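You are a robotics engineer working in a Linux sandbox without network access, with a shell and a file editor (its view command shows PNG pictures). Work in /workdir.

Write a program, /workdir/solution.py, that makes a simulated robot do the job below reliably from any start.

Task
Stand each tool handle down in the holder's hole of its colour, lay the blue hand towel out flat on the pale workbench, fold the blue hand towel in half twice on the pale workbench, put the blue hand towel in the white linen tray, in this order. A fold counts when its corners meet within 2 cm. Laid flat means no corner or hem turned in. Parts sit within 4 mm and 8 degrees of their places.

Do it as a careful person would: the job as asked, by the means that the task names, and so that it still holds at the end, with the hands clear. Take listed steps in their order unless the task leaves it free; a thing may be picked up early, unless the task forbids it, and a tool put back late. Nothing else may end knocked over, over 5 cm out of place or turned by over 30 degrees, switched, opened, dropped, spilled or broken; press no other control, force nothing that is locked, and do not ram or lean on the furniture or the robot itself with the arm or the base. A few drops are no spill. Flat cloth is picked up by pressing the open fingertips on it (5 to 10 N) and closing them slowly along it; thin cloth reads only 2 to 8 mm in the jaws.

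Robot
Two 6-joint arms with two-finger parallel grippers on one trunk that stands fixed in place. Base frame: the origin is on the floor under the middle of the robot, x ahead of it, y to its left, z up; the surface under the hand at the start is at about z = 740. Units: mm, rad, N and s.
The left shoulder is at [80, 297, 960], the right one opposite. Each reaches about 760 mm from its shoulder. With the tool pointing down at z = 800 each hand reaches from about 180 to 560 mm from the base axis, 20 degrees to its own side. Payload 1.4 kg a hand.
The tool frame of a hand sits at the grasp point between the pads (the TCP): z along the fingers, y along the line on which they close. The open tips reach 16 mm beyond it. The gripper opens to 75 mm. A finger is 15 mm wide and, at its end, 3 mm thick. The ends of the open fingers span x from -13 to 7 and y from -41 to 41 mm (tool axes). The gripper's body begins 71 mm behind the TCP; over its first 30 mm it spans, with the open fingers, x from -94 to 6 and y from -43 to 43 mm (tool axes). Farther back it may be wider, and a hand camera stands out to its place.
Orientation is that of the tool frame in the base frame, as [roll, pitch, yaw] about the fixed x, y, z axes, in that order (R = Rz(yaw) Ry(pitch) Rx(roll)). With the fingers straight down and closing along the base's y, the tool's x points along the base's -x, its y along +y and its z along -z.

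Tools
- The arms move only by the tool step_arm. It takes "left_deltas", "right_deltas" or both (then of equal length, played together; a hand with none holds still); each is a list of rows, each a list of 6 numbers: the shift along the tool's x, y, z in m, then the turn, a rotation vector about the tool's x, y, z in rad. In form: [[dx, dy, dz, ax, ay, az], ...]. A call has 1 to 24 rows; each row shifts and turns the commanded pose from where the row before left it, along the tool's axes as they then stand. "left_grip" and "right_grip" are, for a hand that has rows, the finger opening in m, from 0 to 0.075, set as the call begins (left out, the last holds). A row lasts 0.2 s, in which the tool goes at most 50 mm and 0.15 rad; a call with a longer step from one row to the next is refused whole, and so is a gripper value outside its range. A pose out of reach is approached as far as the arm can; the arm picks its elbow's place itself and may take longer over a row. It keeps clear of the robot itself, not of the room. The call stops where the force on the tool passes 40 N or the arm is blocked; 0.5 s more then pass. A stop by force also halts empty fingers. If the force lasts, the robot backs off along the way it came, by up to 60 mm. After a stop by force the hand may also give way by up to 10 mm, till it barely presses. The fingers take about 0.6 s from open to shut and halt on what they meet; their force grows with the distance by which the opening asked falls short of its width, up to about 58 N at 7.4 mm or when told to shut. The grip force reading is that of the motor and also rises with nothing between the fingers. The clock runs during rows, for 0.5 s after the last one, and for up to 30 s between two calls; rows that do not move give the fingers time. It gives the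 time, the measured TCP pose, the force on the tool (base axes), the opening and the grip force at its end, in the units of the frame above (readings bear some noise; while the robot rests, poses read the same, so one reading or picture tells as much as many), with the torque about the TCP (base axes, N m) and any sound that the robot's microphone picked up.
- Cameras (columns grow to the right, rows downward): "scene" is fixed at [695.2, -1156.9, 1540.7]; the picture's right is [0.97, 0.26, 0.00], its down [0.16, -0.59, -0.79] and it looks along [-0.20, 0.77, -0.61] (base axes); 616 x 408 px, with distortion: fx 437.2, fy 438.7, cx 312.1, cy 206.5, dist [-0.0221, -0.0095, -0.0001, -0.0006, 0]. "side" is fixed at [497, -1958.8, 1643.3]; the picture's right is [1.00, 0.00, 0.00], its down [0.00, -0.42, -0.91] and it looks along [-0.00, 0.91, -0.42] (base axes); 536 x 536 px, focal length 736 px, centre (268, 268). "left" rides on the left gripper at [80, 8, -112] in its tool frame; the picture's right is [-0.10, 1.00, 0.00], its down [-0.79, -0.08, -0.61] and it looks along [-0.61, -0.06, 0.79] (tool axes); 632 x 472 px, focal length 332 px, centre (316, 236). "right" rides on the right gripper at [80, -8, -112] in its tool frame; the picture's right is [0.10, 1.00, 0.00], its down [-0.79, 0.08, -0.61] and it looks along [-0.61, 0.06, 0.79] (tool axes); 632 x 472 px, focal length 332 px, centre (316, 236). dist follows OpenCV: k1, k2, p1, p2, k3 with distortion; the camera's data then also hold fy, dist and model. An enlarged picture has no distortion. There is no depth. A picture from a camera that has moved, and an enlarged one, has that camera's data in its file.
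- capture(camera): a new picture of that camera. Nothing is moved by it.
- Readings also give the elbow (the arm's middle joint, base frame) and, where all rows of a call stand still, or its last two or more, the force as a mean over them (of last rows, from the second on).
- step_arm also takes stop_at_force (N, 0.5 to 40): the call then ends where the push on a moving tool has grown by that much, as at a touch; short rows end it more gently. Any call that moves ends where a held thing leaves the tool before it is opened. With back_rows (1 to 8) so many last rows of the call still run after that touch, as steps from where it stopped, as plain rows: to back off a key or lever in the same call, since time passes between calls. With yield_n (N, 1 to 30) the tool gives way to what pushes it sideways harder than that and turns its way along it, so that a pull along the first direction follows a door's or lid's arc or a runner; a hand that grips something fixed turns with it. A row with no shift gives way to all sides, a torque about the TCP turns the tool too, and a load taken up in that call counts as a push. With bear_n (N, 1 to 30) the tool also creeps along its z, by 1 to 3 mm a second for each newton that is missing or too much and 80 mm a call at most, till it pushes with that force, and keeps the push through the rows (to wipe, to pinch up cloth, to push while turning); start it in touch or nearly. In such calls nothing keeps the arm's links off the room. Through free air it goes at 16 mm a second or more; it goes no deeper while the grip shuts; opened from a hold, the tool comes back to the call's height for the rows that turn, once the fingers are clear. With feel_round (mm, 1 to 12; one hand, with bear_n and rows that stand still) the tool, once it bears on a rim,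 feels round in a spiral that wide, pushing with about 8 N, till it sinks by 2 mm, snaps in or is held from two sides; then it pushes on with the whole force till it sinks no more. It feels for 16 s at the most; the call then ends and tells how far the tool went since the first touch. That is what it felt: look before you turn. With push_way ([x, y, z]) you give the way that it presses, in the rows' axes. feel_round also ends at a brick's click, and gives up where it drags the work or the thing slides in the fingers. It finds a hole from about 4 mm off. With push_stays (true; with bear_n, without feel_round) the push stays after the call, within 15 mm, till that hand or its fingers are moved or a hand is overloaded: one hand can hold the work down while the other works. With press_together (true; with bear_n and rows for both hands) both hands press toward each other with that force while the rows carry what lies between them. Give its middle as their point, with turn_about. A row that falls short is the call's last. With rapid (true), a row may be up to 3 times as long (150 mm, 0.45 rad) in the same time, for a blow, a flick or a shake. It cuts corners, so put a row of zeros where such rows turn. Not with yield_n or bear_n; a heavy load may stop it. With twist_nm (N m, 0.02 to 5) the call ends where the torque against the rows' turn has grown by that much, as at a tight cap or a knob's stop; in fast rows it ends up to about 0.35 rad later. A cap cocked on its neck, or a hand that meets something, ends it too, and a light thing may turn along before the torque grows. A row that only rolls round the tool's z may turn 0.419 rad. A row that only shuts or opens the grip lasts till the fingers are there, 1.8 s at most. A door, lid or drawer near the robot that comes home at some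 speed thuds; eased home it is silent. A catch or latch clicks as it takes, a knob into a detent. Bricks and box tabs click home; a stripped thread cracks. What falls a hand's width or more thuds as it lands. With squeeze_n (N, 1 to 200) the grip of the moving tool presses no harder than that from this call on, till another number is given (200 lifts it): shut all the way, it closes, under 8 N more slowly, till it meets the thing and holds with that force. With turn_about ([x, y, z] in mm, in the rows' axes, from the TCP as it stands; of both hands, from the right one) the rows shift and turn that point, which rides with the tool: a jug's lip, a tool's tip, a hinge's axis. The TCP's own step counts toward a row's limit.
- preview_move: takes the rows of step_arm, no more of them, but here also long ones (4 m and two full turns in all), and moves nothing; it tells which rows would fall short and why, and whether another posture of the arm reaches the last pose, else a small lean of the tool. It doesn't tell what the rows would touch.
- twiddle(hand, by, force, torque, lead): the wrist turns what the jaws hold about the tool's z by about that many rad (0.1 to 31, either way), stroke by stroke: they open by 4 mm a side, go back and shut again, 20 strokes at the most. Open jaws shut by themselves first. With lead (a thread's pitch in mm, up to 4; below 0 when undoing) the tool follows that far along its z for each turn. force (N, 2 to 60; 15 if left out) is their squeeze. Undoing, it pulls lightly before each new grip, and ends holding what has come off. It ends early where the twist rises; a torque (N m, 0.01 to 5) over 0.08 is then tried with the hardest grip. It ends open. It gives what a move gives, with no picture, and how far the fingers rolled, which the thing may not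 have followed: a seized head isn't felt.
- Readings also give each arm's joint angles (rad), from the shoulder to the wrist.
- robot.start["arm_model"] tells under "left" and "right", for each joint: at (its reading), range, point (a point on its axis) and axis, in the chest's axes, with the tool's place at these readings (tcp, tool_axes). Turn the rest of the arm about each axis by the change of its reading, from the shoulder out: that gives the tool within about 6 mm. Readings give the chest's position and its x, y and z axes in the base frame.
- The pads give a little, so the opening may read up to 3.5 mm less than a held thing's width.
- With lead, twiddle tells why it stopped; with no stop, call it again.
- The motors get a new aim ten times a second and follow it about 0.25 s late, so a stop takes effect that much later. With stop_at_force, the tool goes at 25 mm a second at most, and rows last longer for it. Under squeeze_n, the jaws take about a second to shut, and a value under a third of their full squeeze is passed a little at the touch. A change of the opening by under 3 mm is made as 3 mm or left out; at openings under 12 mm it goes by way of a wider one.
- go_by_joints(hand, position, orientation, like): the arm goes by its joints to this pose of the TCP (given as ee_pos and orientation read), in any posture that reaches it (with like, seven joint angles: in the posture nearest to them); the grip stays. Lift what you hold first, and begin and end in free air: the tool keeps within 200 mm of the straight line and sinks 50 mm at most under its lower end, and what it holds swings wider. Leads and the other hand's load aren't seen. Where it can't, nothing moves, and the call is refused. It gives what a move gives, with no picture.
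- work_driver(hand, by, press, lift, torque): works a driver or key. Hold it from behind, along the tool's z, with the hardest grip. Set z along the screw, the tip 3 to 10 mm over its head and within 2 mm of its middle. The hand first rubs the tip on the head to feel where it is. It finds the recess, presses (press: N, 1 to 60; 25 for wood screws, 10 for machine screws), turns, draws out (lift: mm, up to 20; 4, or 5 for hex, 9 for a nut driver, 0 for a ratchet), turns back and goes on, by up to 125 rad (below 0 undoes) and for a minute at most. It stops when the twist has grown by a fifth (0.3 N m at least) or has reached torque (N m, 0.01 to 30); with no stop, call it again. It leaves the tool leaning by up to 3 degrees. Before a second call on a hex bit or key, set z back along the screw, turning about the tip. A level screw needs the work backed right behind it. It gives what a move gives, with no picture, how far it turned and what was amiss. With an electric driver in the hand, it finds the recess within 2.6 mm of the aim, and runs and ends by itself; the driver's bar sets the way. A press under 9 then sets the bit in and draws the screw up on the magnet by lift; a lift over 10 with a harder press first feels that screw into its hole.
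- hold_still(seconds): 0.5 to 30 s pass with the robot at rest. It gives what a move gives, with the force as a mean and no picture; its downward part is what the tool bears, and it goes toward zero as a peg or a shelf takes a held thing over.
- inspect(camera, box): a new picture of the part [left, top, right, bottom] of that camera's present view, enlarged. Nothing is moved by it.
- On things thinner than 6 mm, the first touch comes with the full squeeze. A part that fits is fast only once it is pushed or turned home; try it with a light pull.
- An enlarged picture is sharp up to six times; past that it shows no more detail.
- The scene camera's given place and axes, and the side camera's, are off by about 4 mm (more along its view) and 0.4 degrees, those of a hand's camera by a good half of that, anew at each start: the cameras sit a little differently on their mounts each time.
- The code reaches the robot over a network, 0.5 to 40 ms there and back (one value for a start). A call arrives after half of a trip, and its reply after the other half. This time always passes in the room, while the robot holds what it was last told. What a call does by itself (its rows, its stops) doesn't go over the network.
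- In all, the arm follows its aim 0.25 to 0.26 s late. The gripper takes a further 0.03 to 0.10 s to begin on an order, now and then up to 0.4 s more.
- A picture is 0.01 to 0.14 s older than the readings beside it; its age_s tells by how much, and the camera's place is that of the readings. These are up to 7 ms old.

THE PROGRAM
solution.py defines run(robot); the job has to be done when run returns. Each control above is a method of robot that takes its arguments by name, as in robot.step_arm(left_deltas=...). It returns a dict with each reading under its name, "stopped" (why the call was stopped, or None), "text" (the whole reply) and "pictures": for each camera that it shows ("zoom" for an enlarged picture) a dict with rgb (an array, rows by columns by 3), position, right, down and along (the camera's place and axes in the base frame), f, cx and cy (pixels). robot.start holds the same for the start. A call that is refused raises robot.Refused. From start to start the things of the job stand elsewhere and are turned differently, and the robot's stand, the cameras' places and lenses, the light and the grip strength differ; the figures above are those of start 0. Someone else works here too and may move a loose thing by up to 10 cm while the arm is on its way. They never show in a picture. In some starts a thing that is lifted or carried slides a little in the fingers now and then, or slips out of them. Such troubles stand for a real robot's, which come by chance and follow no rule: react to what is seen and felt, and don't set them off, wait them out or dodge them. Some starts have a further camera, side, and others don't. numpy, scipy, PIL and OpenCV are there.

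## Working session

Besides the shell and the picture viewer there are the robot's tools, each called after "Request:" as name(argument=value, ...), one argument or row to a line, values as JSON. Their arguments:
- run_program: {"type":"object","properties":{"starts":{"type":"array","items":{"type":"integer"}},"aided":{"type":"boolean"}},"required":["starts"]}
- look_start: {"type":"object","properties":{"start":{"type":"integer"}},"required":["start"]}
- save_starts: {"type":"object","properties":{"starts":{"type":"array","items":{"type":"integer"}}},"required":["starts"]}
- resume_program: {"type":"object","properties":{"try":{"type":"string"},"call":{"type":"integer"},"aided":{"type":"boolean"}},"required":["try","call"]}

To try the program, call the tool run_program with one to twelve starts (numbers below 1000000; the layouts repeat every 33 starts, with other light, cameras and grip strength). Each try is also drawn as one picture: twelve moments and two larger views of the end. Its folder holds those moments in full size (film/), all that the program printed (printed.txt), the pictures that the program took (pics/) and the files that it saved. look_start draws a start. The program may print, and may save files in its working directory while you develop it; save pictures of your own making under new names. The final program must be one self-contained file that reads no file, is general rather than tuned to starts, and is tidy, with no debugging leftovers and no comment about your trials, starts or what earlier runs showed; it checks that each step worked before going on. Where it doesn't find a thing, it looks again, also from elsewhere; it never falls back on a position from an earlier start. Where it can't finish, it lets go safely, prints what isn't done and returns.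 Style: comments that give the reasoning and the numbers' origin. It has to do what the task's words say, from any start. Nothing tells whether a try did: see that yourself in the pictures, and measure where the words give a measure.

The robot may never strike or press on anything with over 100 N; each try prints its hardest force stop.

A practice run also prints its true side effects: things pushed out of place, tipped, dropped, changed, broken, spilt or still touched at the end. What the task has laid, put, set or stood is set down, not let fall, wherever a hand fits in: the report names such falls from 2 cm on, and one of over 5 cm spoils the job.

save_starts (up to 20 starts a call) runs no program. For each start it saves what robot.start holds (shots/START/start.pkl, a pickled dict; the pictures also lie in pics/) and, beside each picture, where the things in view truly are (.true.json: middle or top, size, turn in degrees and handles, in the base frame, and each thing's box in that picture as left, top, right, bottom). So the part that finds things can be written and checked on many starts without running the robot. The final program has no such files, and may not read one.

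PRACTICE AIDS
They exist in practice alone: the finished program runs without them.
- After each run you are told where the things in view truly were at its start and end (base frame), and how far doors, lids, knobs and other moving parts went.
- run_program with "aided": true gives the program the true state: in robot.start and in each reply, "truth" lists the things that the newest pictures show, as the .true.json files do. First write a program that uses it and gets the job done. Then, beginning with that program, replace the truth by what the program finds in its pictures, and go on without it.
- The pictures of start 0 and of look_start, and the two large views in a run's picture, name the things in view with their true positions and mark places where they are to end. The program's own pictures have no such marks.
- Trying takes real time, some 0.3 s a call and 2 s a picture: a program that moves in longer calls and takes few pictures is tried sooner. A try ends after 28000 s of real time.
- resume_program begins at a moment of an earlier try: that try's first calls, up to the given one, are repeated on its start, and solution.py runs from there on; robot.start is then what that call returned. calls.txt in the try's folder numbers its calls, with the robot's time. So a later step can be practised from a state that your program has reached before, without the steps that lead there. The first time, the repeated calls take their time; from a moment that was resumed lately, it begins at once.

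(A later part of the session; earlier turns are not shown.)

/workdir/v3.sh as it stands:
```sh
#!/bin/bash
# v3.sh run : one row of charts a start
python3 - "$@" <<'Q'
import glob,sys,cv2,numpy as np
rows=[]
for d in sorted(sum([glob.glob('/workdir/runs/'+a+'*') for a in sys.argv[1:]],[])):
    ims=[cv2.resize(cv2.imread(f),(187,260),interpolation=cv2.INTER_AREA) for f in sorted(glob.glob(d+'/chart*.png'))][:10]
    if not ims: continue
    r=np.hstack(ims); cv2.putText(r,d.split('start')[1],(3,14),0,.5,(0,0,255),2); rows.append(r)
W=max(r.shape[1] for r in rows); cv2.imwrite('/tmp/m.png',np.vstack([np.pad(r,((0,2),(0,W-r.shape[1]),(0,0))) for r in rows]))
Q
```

```bash
cd /workdir; for d in runs/112_*; do echo $d; grep -v "CHECKPOINT\|preview" $d/log.txt | cut -c1-200 | sed 's/array//g; s/area.*//'; done; ./v3.sh 112
```

```text
runs/112_start399
PRINT calibrated: pictures agree within 0.77 mm
edge 180.0 limit 176.52238303111352 tray (([ 412.2, -398.7]), 5.617580413818359)
   01 34 open 0.35 top 802.0 rect [ 335.1 -109. ] -12 [312.2 149.7] stray 56 
   34     [[438, -85, 741], [466, -171, 789], [339, -223, 741], [176, -31, 734]] open 0.35 top 802.0 pairs 268 145 spread 327
   02 57 open 0.35 top 791.0 rect [389.2 -55.7] 76 [257.4 229.2] stray 76 
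   57     [[438, -87, 741], [465, -169, 789], [276, -171, 741], [325, 117, 741]] open 0.35 top 791.0 pairs 233 195 spread 322
  take [(([319.,  94.]), -26, -90.0, 8), (([ 271., -159.]), 10, 90.0, 8)]
  held [2.1, 2.1]
   75 taken [[438, -87, 741], [465, -169, 789], [277, -169, 767], [320, 118, 762]] open 0.34 top 791.0 pairs 237 189 spread 323
   03 96 open 1.0 top 754.0 rect [463.2 -21.9] 0 [469.3 290.5] stray 7 
   96     [[698, 135, 741], [702, -154, 741], [235, -164, 743], [235, 132, 741]] open 1.0 top 754.0 pairs 463 467 spread 551
   04 116 open 1.0 top 754.0 rect [463.9 -21.5] 0 [470.1 290.9] stray 8 
   116     [[698, 135, 741], [702, -154, 741], [235, -164, 743], [235, 132, 741]] open 1.0 top 754.0 pairs 463 467 spread 551
  take [(([465., 110.]), 0, -90.0, 8), (([ 463., -153.]), 0, 90.0, 8)]
  held [2.1, 2.1]
   137 taken [[673, 134, 741], [676, -156, 741], [250, -167, 741], [243, 130, 741]] open 0.92 top 766.0 pairs 430 426 spread 519
   05 152 open 0.51 top 758.0 rect [437.6 -22.1] -29 [297.5 231.7] stray 3 
   152     [[258, -39, 741], [515, -177, 741], [514, -186, 741], [252, -46, 741]] open 0.51 top 758.0 pairs 9 9 spread 297
  take [(([485.,  64.]), -29, -90.0, 8), (([ 393., -104.]), -29, 90.0, 18)]
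PRINT lopsided [3, 1]
  held [3.0, 4.8]
   175 taken [[274, -52, 741], [489, -168, 741], [485, -176, 741], [270, -59, 741]] open 0.43 top 791.0 pairs 8 9 spread 245
   06 190 open 0.27 top 768.0 rect [444.6 -40.1] 89 [240.4 145.2] stray 11 
   190     [[512, -141, 743], [517, -141, 744], [514, -151, 741], [511, -146, 742]] open 0.27 top 768.0 pairs 5 11 spread 11
  tray [ 414.  -398.7] 5
   195 tray [[512, -141, 743], [517, -141, 744], [514, -151, 741], [511, -146, 742]] open 0.27 top 768.0 pairs 5 11 spread 11
  take [(([ 461., -160.]), 89, 270.0, 8)]
   ! 210 ['stops so far: 1, the hardest at 40 N', 'stopped in row 2 (right hand): the force on the tool passed its limit at 40 N (the readings are from after the stop); the commanded pose is now the m
  held [3.6]
   213 taken [[490, -126, 755], [491, -122, 757], [495, -130, 754], [492, -131, 752]] open 0.25 top 773.0 pairs 6 9 spread 10
  tray [ 414.  -398.7] 5
   224 tray [[512, -432, 745], [312, -462, 745], [285, -464, 745], [439, -420, 745]] open 0.27 top 790.0 pairs 74 27 spread 229
PRINT EXC RuntimeError('enough') [('main', 1881), ('run', 1640), ('s2', 1877)]
runs/112_start404
PRINT calibrated: pictures agree within 0.93 mm
edge 181.5 limit 140.4913254612497 tray None
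   01 34 open 0.35 top 802.0 rect [ 337.1 -149.3] -11 [309.9 150.2] stray 55 
   34     [[438, -135, 741], [466, -221, 789], [339, -273, 741], [176, -81, 734]] open 0.35 top 802.0 pairs 268 145 spread 327
PRINT the towel: the left hand can't reach [ 226. -116.  807.]
   02 48 open 0.35 top 802.0 rect [ 336.1 -149.2] -11 [311.1 150.5] stray 55 
   48     [[438, -135, 741], [466, -221, 789], [339, -273, 741], [176, -81, 734]] open 0.35 top 802.0 pairs 268 145 spread 327
   03 71 open 0.37 top 792.0 rect [378.3 -96.6] 81 [252.  242.8] stray 71 
   71     [[438, -137, 741], [465, -219, 789], [242, -210, 741], [333, 68, 741]] open 0.37 top 792.0 pairs 230 228 spread 320
  take [(([323.,  58.]), -31, -90.0, 8), (([ 242., -189.]), -4, 90.0, 8)]
  held [2.2, 2.2]
   91 taken [[438, -137, 741], [466, -220, 789], [249, -209, 770], [330, 68, 761]] open 0.36 top 791.0 pairs 233 218 spread 320
   04 112 open 0.99 top 755.0 rect [465.  -61.9] 0 [468.7 288.9] stray 6 
   112     [[706, 76, 741], [700, -215, 741], [235, -211, 744], [239, 85, 741]] open 0.99 top 755.0 pairs 467 465 spread 552
   05 131 open 1.0 top 747.0 rect [463.5 -62.2] 0 [470.9 291.1] stray 4 
   131     [[706, 76, 741], [700, -215, 741], [229, -211, 741], [231, 85, 741]] open 1.0 top 747.0 pairs 475 471 spread 557
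  take [(([465.,  69.]), -1, -90.0, 8), (([ 462., -194.]), -1, 90.0, 8)]
  held [2.8, 2.2]
   149 taken [[682, 78, 741], [677, -213, 741], [246, -211, 741], [252, 86, 741]] open 0.92 top 769.0 pairs 430 431 spread 523
   06 164 open 0.51 top 756.0 rect [435.9 -62.3] -30 [297.5 234.8] stray 3 
   164     [[256, -84, 741], [509, -230, 741], [507, -242, 741], [250, -92, 741]] open 0.51 top 756.0 pairs 10 12 spread 298
  take [(([485.,  24.]), -29, -90.0, 13), (([ 390., -145.]), -29, 90.0, 13)]
PRINT lopsided [9, -2]
  held [2.2, 2.5]
   190 taken [[268, -91, 741], [498, -220, 741], [468, -228, 741], [270, -111, 741]] open 0.46 top 794.0 pairs 20 31 spread 264
   07 205 open 0.35 top 775.0 rect [472.  -61.6] 86 [279.5 193. ] stray 51 
   205     [[448, -4, 741], [609, -27, 741], [508, -205, 741], [512, -199, 743]] open 0.35 top 775.0 pairs 205 205 spread 210
  take [(([368.,  11.]), -10, -90.0, 8), (([ 363., -182.]), -3, 90.0, 13)]
  held [2.2, 2.5]
   221 taken [[444, -5, 741], [600, -15, 741], [466, -210, 741], [481, -206, 746]] open 0.34 top 777.0 pairs 204 237 spread 237
   ! 226 ['right hand out of reach, approached as far as the arm can: row 17 (row 17: the arm would meet the other arm; short by 4.0 mm and 0.017 rad)']
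PRINT the towel: out of reach
   08 238 open 0.34 top 783.0 rect [352.8 -30. ] 86 [295.5 210.8] stray 70 
   238     [[395, 20, 741], [474, 105, 741], [375, -183, 741], [381, -174, 745]] open 0.34 top 783.0 pairs 195 305 spread 305
PRINT the towel: no short hem lies free
PRINT EXC RuntimeError('enough') [('main', 1881), ('run', 1640), ('s2', 1877)]
runs/112_start405
PRINT calibrated: pictures agree within 0.93 mm
edge 226.5 limit 134.02861634088381 tray (([ 421.2, -489.1]), 7.214262008666992)
   01 34 open 0.35 top 802.0 rect [ 384.1 -160.7] 5 [297.1 187.1] stray 52 
   34     [[488, -135, 741], [516, -221, 789], [389, -273, 741], [226, -81, 734]] open 0.35 top 802.0 pairs 268 145 spread 327
PRINT the towel: the left hand can't reach [407.  -1. 832.]
   02 60 open 0.39 top 791.0 rect [433.5 -97.4] 67 [261.  260.8] stray 87 
   60     [[488, -136, 741], [516, -221, 789], [267, -166, 741], [412, 88, 746]] open 0.39 top 791.0 pairs 237 259 spread 329
  take [(([393.,  75.]), -47, -90.0, 8), (([ 266., -151.]), -19, 90.0, 8)]
  held [2.7, 2.7]
   81 taken [[488, -135, 741], [516, -221, 789], [271, -165, 764], [395, 92, 762]] open 0.38 top 790.0 pairs 246 253 spread 337
   03 102 open 0.99 top 754.0 rect [474.1 -69.8] -1 [468.5 292. ] stray 5 
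   102     [[718, 76, 742], [712, -214, 741], [247, -209, 742], [252, 85, 744]] open 0.99 top 754.0 pairs 466 465 spread 551
   04 122 open 1.0 top 747.0 rect [474.1 -70. ] -1 [469.9 292.2] stray 5 
   122     [[718, 76, 742], [712, -214, 741], [238, -208, 741], [247, 85, 741]] open 1.0 top 747.0 pairs 471 474 spread 558
  take [(([477.,  62.]), -1, -90.0, 8), (([ 471., -202.]), -1, 90.0, 8)]
  held [2.7, 2.7]
   143 taken [[699, 77, 741], [692, -216, 741], [255, -209, 741], [268, 87, 741]] open 0.92 top 764.0 pairs 431 437 spread 528
   05 158 open 0.51 top 755.0 rect [437.4 -68.7] -30 [296.8 233.5] stray 4 
   158     [[257, -88, 741], [513, -233, 741], [511, -240, 741], [255, -92, 741]] open 0.51 top 755.0 pairs 4 7 spread 296
  take [(([486.,  18.]), -29, -90.0, 13), (([ 392., -151.]), -29, 90.0, 13)]
PRINT lopsided [-11, -2]
  held [2.7, 3.3]
   182 taken [[274, -106, 741], [494, -223, 741], [469, -221, 741], [279, -112, 741]] open 0.43 top 793.0 pairs 8 25 spread 249
   06 197 open 0.27 top 762.0 rect [439.4 -89. ] 90 [241.5 153.4] stray 8 
   197     [[520, -195, 741], [520, -199, 743], [503, -206, 743], [511, -198, 742]] open 0.27 top 762.0 pairs 10 18 spread 20
  tray [ 420.9 -491.4] 7
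   202 tray [[520, -195, 741], [520, -199, 743], [503, -206, 743], [511, -198, 742]] open 0.27 top 762.0 pairs 10 18 spread 20
  take [(([ 465., -210.]), 90, 270.0, 8)]
   ! 218 ['stopped in row 3 (right hand): the held thing left the tool; the commanded pose is now the measured one']
  held [2.4]
   221 taken [[507, -184, 757], [509, -177, 767], [493, -171, 761], [508, -183, 750]] open 0.26 top 779.0 pairs 7 18 spread 22
  tray [ 420.9 -491.4] 7
   232 tray [[510, -506, 761], [326, -566, 745], [316, -549, 745], [421, -508, 749]] open 0.26 top 788.0 pairs 90 20 spread 199
PRINT left over []
runs/112_start407
PRINT calibrated: pictures agree within 0.89 mm
edge 303.0 limit 242.04596840051966 tray (([ 397.7, -481.8]), -5.710594177246094)
   01 34 open 0.35 top 802.0 rect [346.2 -51.7] 5 [295.3 184.8] stray 61 
   34     [[438, -35, 741], [466, -121, 789], [339, -173, 741], [176, 19, 734]] open 0.35 top 802.0 pairs 268 145 spread 327
PRINT the towel: the fingers can't get at the towel to draw it
   02 51 open 0.35 top 802.0 rect [346.  -51.7] 4 [297.  183.3] stray 59 
   51     [[438, -35, 741], [466, -121, 789], [339, -173, 741], [176, 19, 734]] open 0.35 top 802.0 pairs 268 145 spread 327
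PRINT the towel: the fingers can't get at the towel to draw it
   03 67 open 0.35 top 802.0 rect [346.2 -52.2] 5 [298.4 184.4] stray 61 
   67     [[438, -35, 741], [466, -121, 789], [339, -173, 741], [176, 19, 734]] open 0.35 top 802.0 pairs 268 145 spread 327
PRINT the towel: the fingers can't get at the towel to draw it
   04 83 open 0.35 top 802.0 rect [346.2 -51.5] 4 [295.8 184.3] stray 61 
   83     [[438, -35, 741], [466, -121, 789], [339, -173, 741], [176, 19, 734]] open 0.35 top 802.0 pairs 268 145 spread 327
PRINT the towel: the fingers can't get at the towel to draw it
   05 99 open 0.35 top 802.0 rect [346.6 -51.4] 5 [296.6 186.2] stray 63 
   99     [[438, -35, 741], [466, -121, 789], [339, -173, 741], [176, 19, 734]] open 0.35 top 802.0 pairs 268 145 spread 327
PRINT the towel: the fingers can't get at the towel to draw it
   06 115 open 0.35 top 802.0 rect [345.8 -51.3] 5 [296.2 186.4] stray 62 
   115     [[438, -35, 741], [466, -121, 789], [339, -173, 741], [176, 19, 734]] open 0.35 top 802.0 pairs 268 145 spread 327
PRINT the towel: the fingers can't get at the towel to draw it
   07 131 open 0.35 top 802.0 rect [345.8 -52. ] 5 [298.  184.4] stray 61 
   131     [[438, -35, 741], [466, -121, 789], [339, -173, 741], [176, 19, 734]] open 0.35 top 802.0 pairs 268 145 spread 327
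PRINT the towel: the fingers can't get at the towel to draw it
   08 147 open 0.35 top 802.0 rect [345.3 -51.4] 5 [296.4 186.2] stray 61 
   147     [[438, -35, 741], [466, -121, 789], [339, -173, 741], [176, 19, 734]] open 0.35 top 802.0 pairs 268 145 spread 327
PRINT the towel: the fingers can't get at the towel to draw it
PRINT EXC RuntimeError('enough') [('main', 1881), ('run', 1640), ('s2', 1877)]
```

View /tmp/m.png

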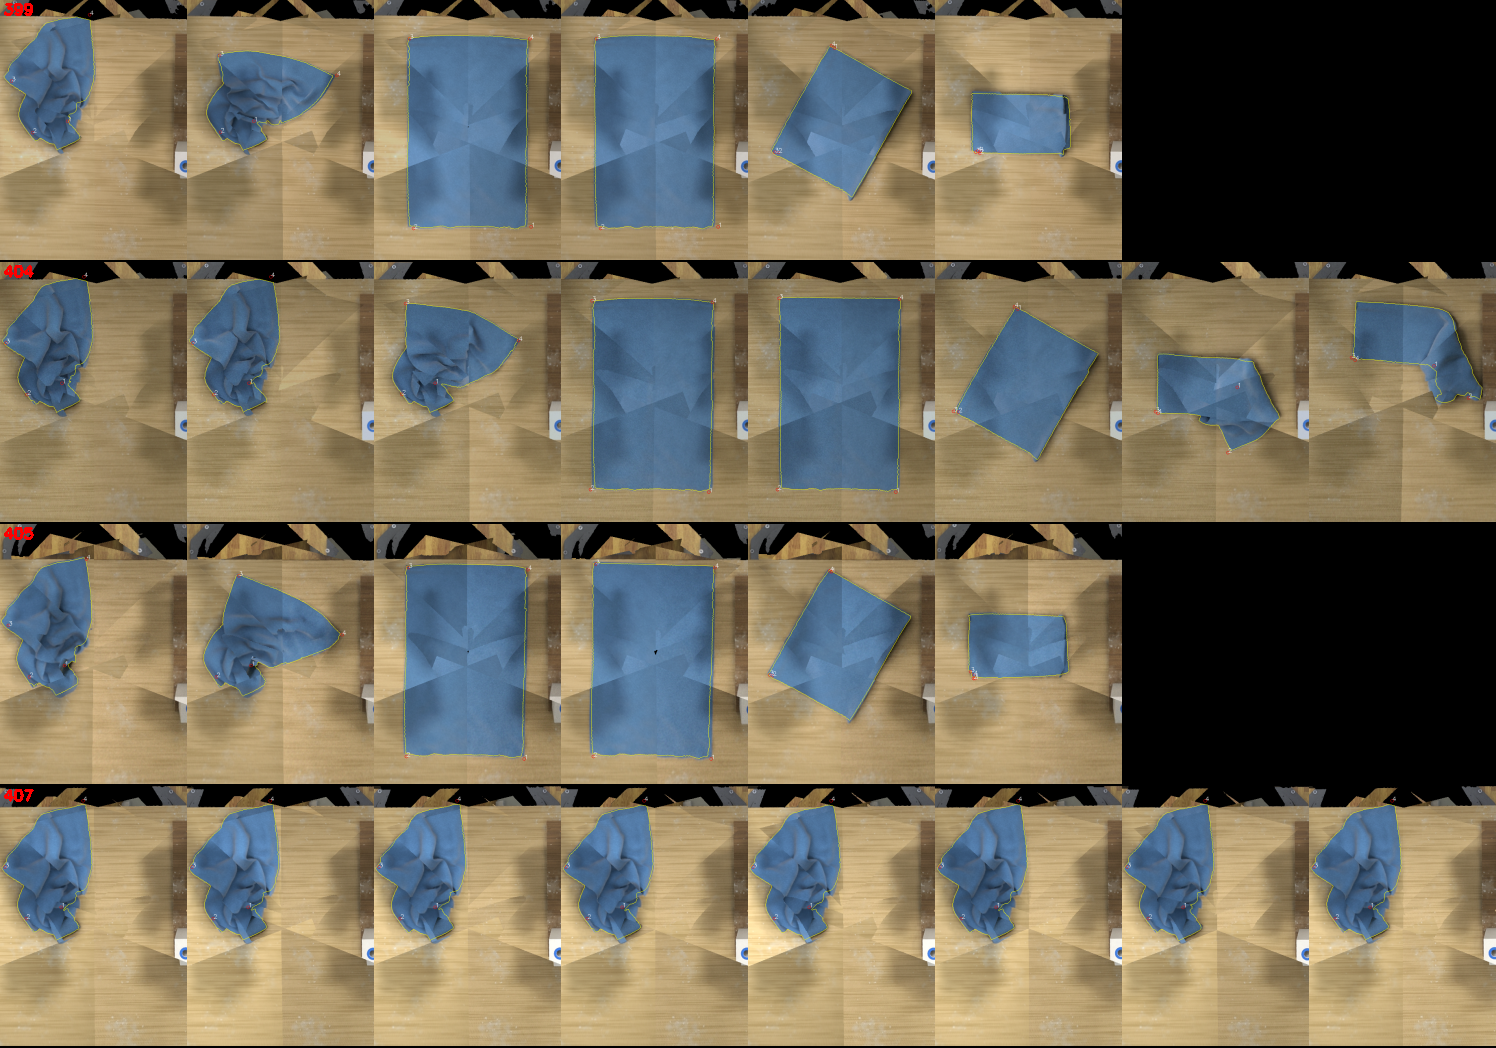

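```bash
cd /workdir && wc -l src/*.py && cat build.sh && cat src/00_head.py src/10_arm.py
```

```text
   92 src/00_head.py
  157 src/10_arm.py
   92 src/20_view.py
  128 src/30_rig.py
  146 src/40_calib.py
   44 src/45_room.py
  119 src/50_tool_sight.py
  286 src/55_tools.py
  139 src/60_towel_sight.py
  219 src/65_towel.py
  238 src/70_towelwork.py
   16 src/90_run.py
 1676 total
#!/bin/bash
# build.sh [exp files...] : library + experiment -> solution.py
cd /workdir
if [ $# -eq 0 ]; then cat src/*.py > solution.py; else cat $(ls src/*.py | grep -v 90_) exp/dev.py "$@" > solution.py; fi
python3 -m py_compile solution.py
"""Stand five clay tools in their holder, then spread, fold twice and put away a hand towel.

Units are mm, rad and N in the robot's base frame.  A pose is a pair (point, rotation matrix).
"""
import itertools

import cv2
import numpy as np
from scipy import ndimage, optimize

HANDS = ("left", "right")
BENCH = 740.0       # height of the bench top; the calibration pins the frame to it
TIP = 16.0          # the fingertips reach this far beyond the TCP
UP = np.array([0.0, 0.0, 1.0])


class Failed(Exception):
    """A step could not be done."""


class OutOfReach(Failed):
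    """No posture of the arm gives the pose."""


# ---------------------------------------------------------------- geometry

def vec(*parts):
    return np.hstack(parts).astype(float)


def norm(v):
    return float(np.linalg.norm(v))


def unit(v):
    return np.asarray(v, float) / max(norm(v), 1e-9)


def turn(rotvec):
    return cv2.Rodrigues(np.asarray(rotvec, float))[0]


def rotvec(rotation):
    axis = 0.5 * vec(rotation[2, 1] - rotation[1, 2], rotation[0, 2] - rotation[2, 0], rotation[1, 0] - rotation[0, 1])
    sine, cosine = norm(axis), 0.5 * (np.trace(rotation) - 1)
    if sine < 1e-4 and cosine < 0:
        return cv2.Rodrigues(np.ascontiguousarray(rotation))[0].ravel()
    return unit(axis) * np.arctan2(sine, cosine)


def squared(matrix):
    """The rotation nearest to a matrix whose entries were rounded."""
    left, _, right = np.linalg.svd(matrix)
    return left @ right


def heading(v):
    """Direction of a vector in plan, in degrees from the base's x axis."""
    return float(np.degrees(np.arctan2(v[1], v[0])))


def toward(degrees):
    return vec(np.cos(np.radians(degrees)), np.sin(np.radians(degrees)))


def wrap(degrees):
    return (degrees + 180.0) % 360.0 - 180.0


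def cross(a, b):
    return a[..., 0] * b[..., 1] - a[..., 1] * b[..., 0]


def fit_line(points):
    """A point on the line, its direction from first to last, and the points' scatter about it."""
    middle = points.mean(axis=0)
    spread, axes = np.linalg.svd(points - middle, full_matrices=False)[1:]
    return middle, axes[0] * np.sign(axes[0] @ (points[-1] - points[0])), spread[1] / np.sqrt(len(points))


def facing(yaw, lean=0.0):
    """Fingers down, the hand's camera looking toward `yaw`, the fingers leaning that way by `lean` (degrees)."""
    return turn([0, 0, np.radians(yaw)]) @ turn([0, -np.radians(lean), 0]) @ np.diag([-1.0, 1.0, -1.0])


def between(a, b, share):
    return a[0] + share * (b[0] - a[0]), a[1] @ turn(share * rotvec(a[1].T @ b[1]))


def raised(pose, height):
    return pose[0] + height * UP, pose[1]


# ---------------------------------------------------------------- the arms

class Arm:
    """Kinematics of one arm: as its motors read (nominal), and as it truly stands."""

    JOINTS = [0, 1, 3, 4, 5, 6]     # the third of the seven listed joints is a dummy
    # Measured on this arm: how far each motor trails its command (friction), how far the link trails
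    # the motor (gear play), and how far it bends per N m of its own weight.
    FRICTION = np.array([5.0, 12.0, 12.0, 7.0, 6.0, 6.0]) * 1e-3
    PLAY = np.radians([0.15, 0.06, 0.02, 0.08, 0.06, 0.10])
    FLEX = np.radians([0.0, 0.04, 0.10, 0.50, 0.85, 0.50])
    MASSES = np.array([1.2, 1.0, 0.45, 0.4, 0.7])       # kg, upper arm to gripper
    MIDDLING = vec(0.4, 0.4, 1.6, 1.0, 1.57, 0.2)       # a posture from which to seek others
    # Spread of the errors that differ at each start: joint zeros, the base's shift and tilt,
    # the camera's shift and turn on its mount.
    SPREAD = vec(np.radians([0.3, 0.4, 0.4, 3.0, 3.0, 3.0]), [12.0] * 3, np.radians([0.4, 0.6]),
                 [2.5] * 3, np.radians([0.25] * 3))

    def __init__(self, hand, start):
        model = start["arm_model"][hand]
        self.hand = hand
        self.side = 1.0 if hand == "left" else -1.0
        self.zero = np.array(model["at"])[self.JOINTS]
        self.limits = np.array(model["range"])[self.JOINTS]
        self.axes = np.array([unit(model["axis"][j]) for j in self.JOINTS])
        self.points = np.array(model["point"])[self.JOINTS] + start["chest position"]
        self.home = vec(model["tcp"]) + start["chest position"], squared(np.array(model["tool_axes"]).T)
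        self.errors = np.zeros(len(self.SPREAD))
        self.read(start)
        self.command = self.q.copy()        # the joint angles that the motors are told, as far as known
        self.picture = picture = start["pictures"][hand]
        point, rotation = self.chain(self.q)[:2]
        self.mount = rotation.T @ (picture["position"] - point), squared(rotation.T @ camera_axes(picture))

    def chain(self, q):
        """TCP point and rotation, and each joint's point and axis, for these angles."""
        rotation, shift = np.eye(3), np.zeros(3)
        points, axes = np.empty((6, 3)), np.empty((6, 3))
        for j in range(6):
            points[j], axes[j] = rotation @ self.points[j] + shift, rotation @ self.axes[j]
            rotation = rotation @ turn(self.axes[j] * (q[j] - self.zero[j]))
            shift = points[j] - rotation @ self.points[j]
        return rotation @ self.home[0] + shift, rotation @ self.home[1], points, axes

    def bend(self, q):
        tcp, _, points, axes = self.chain(q)
        centres = np.array([(points[1] + points[2]) / 2, (points[2] + points[3]) / 2, (points[3] + points[4]) / 2,
                            points[5], 0.6 * points[5] + 0.4 * tcp])
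        torque = np.zeros(6)
        for j in range(1, 6):
            lever = self.MASSES[j - 1:] @ (centres[j - 1:] - points[j])
            torque[j] = 9.81e-3 * (lever[0] * axes[j, 1] - lever[1] * axes[j, 0])
        return self.FLEX * torque

    def links(self):
        """Link angles as they stand now, but for the unknown joint zeros."""
        return self.q + self.bend(self.q) - self.PLAY * np.clip((self.command - self.q) / self.FRICTION, -1, 1)

    def true_pose(self, links, errors=None):
        errors = self.errors if errors is None else errors
        point, rotation = self.chain(links + errors[:6])[:2]
        tilt = turn(vec(errors[9:11], 0))
        return tilt @ (point - self.points[0]) + self.points[0] + errors[6:9], tilt @ rotation

    def true_mount(self, errors=None):
        errors = self.errors if errors is None else errors
        return self.mount[0] + errors[11:14], turn(errors[14:17]) @ self.mount[1]

    def camera_pose(self, pose, errors=None):
        offset, axes = self.true_mount(errors)
        return pose[0] + pose[1] @ offset, pose[1] @ axes

    @property
    def pose(self):
        return self.true_pose(self.links())

    def invert(self, pose, q):
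        """Newton's method on the nominal chain, from the posture q."""
        q = q.copy()
        for _ in range(25):
            point, rotation, points, axes = self.chain(q)
            miss = vec(pose[0] - point, 200 * rotvec(pose[1] @ rotation.T))
            if norm(miss) < 0.02:
                return q
            jacobian = np.vstack([np.cross(axes, point - points).T, 200 * axes.T])
            step = np.linalg.solve(jacobian.T @ jacobian + 4 * np.eye(6), jacobian.T @ miss)
            q += step * min(1.0, 0.5 / np.abs(step).max())
        raise OutOfReach(f"the {self.hand} hand can't reach {np.round(pose[0])}")

    def solve(self, pose, seed=None, margin=0.03):
        """Motor angles that truly put the TCP at the pose."""
        tilt = turn(vec(self.errors[9:11], 0))
        nominal = tilt.T @ (pose[0] - self.points[0] - self.errors[6:9]) + self.points[0], tilt.T @ pose[1]
        q = self.invert(nominal, self.q if seed is None else seed) - self.errors[:6]
        q[5] = np.radians(wrap(np.degrees(q[5])))
        q -= self.bend(q)
        # The elbow is straight at 0.24 rad; near there the hand can no longer be steered.
        if q[2] < 0.45 or np.any(q < self.limits[:, 0] + margin) or np.any(q > self.limits[:, 1] - margin):
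            raise OutOfReach(f"the {self.hand} hand can't reach {np.round(pose[0])}")
        return q

    def reaches(self, *poses):
        q = self.MIDDLING
        try:
            for pose in poses:
                q = self.solve(pose, q, margin=0.07)
        except OutOfReach:
            return False
        return True

    def eased(self, pose):
        """The pose, turned toward the arm's easiest attitude by as little as it takes to reach it."""
        easy = pose[0], facing(heading(pose[0] - self.points[0]), 35)
        return next(filter(self.reaches, (between(pose, easy, share) for share in np.linspace(0, 1, 11))), pose)

    def tilted(self, pose):
        """The pose, its fingers swung away from the shoulder by as little as it takes to reach it."""
        axis = vec(toward(heading(pose[0] - self.points[0]) - 90), 0)
        swung = ((pose[0], turn(np.radians(degrees) * axis) @ pose[1]) for degrees in range(0, 71, 5))
        return next(filter(self.reaches, swung), pose)

    def read(self, reply):
        """Take up a reply's readings.  The pose is given more finely than the angles, so they come from it."""
        roll, pitch, yaw = reply[f"{self.hand}_orientation"]
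        pose = vec(reply[f"{self.hand}_ee_pos"]), turn([0, 0, yaw]) @ turn([0, pitch, 0]) @ turn([roll, 0, 0])
        self.q = np.array(reply[f"{self.hand}_joint angles"])[self.JOINTS]
        try:
            self.q = self.invert(pose, self.q)
        except OutOfReach:
            pass
        self.opening = reply[f"{self.hand}_opening"]
        self.force = vec(reply.get(f"{self.hand}_mean force", reply[f"{self.hand}_force"]))

    def commands(self, poses):
        """Motor commands along the poses, each joint led by its friction and play the way that it moves."""
        known = {-1: self.q}
        for k, pose in enumerate(poses):
            try:
                known[k] = self.solve(pose, known[max(known)])
            except OutOfReach:      # a stretch that is out of reach is bridged in the joints
                if k == len(poses) - 1 or self.reaches(pose):
                    known[k] = self.solve(pose, self.MIDDLING)
        angles = np.array([np.interp(range(len(poses)), list(known), joint) for joint in zip(*known.values())]).T
        q, lead, out = self.q, self.command - self.q, []
        for ahead in angles:
            moves = np.abs(ahead - q) > self.PLAY + 0.0008
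            lead = np.where(moves, (self.FRICTION + self.PLAY) * np.sign(ahead - q), lead)
            q = np.where(moves, ahead, q)
            out.append(q + lead)
        return out

    def row(self, a, b):
        """The row of step_arm that takes the command from the angles a to b."""
        (p, r), (p2, r2) = self.chain(a)[:2], self.chain(b)[:2]
        return vec(r.T @ (p2 - p) / 1000, rotvec(r.T @ r2))
```

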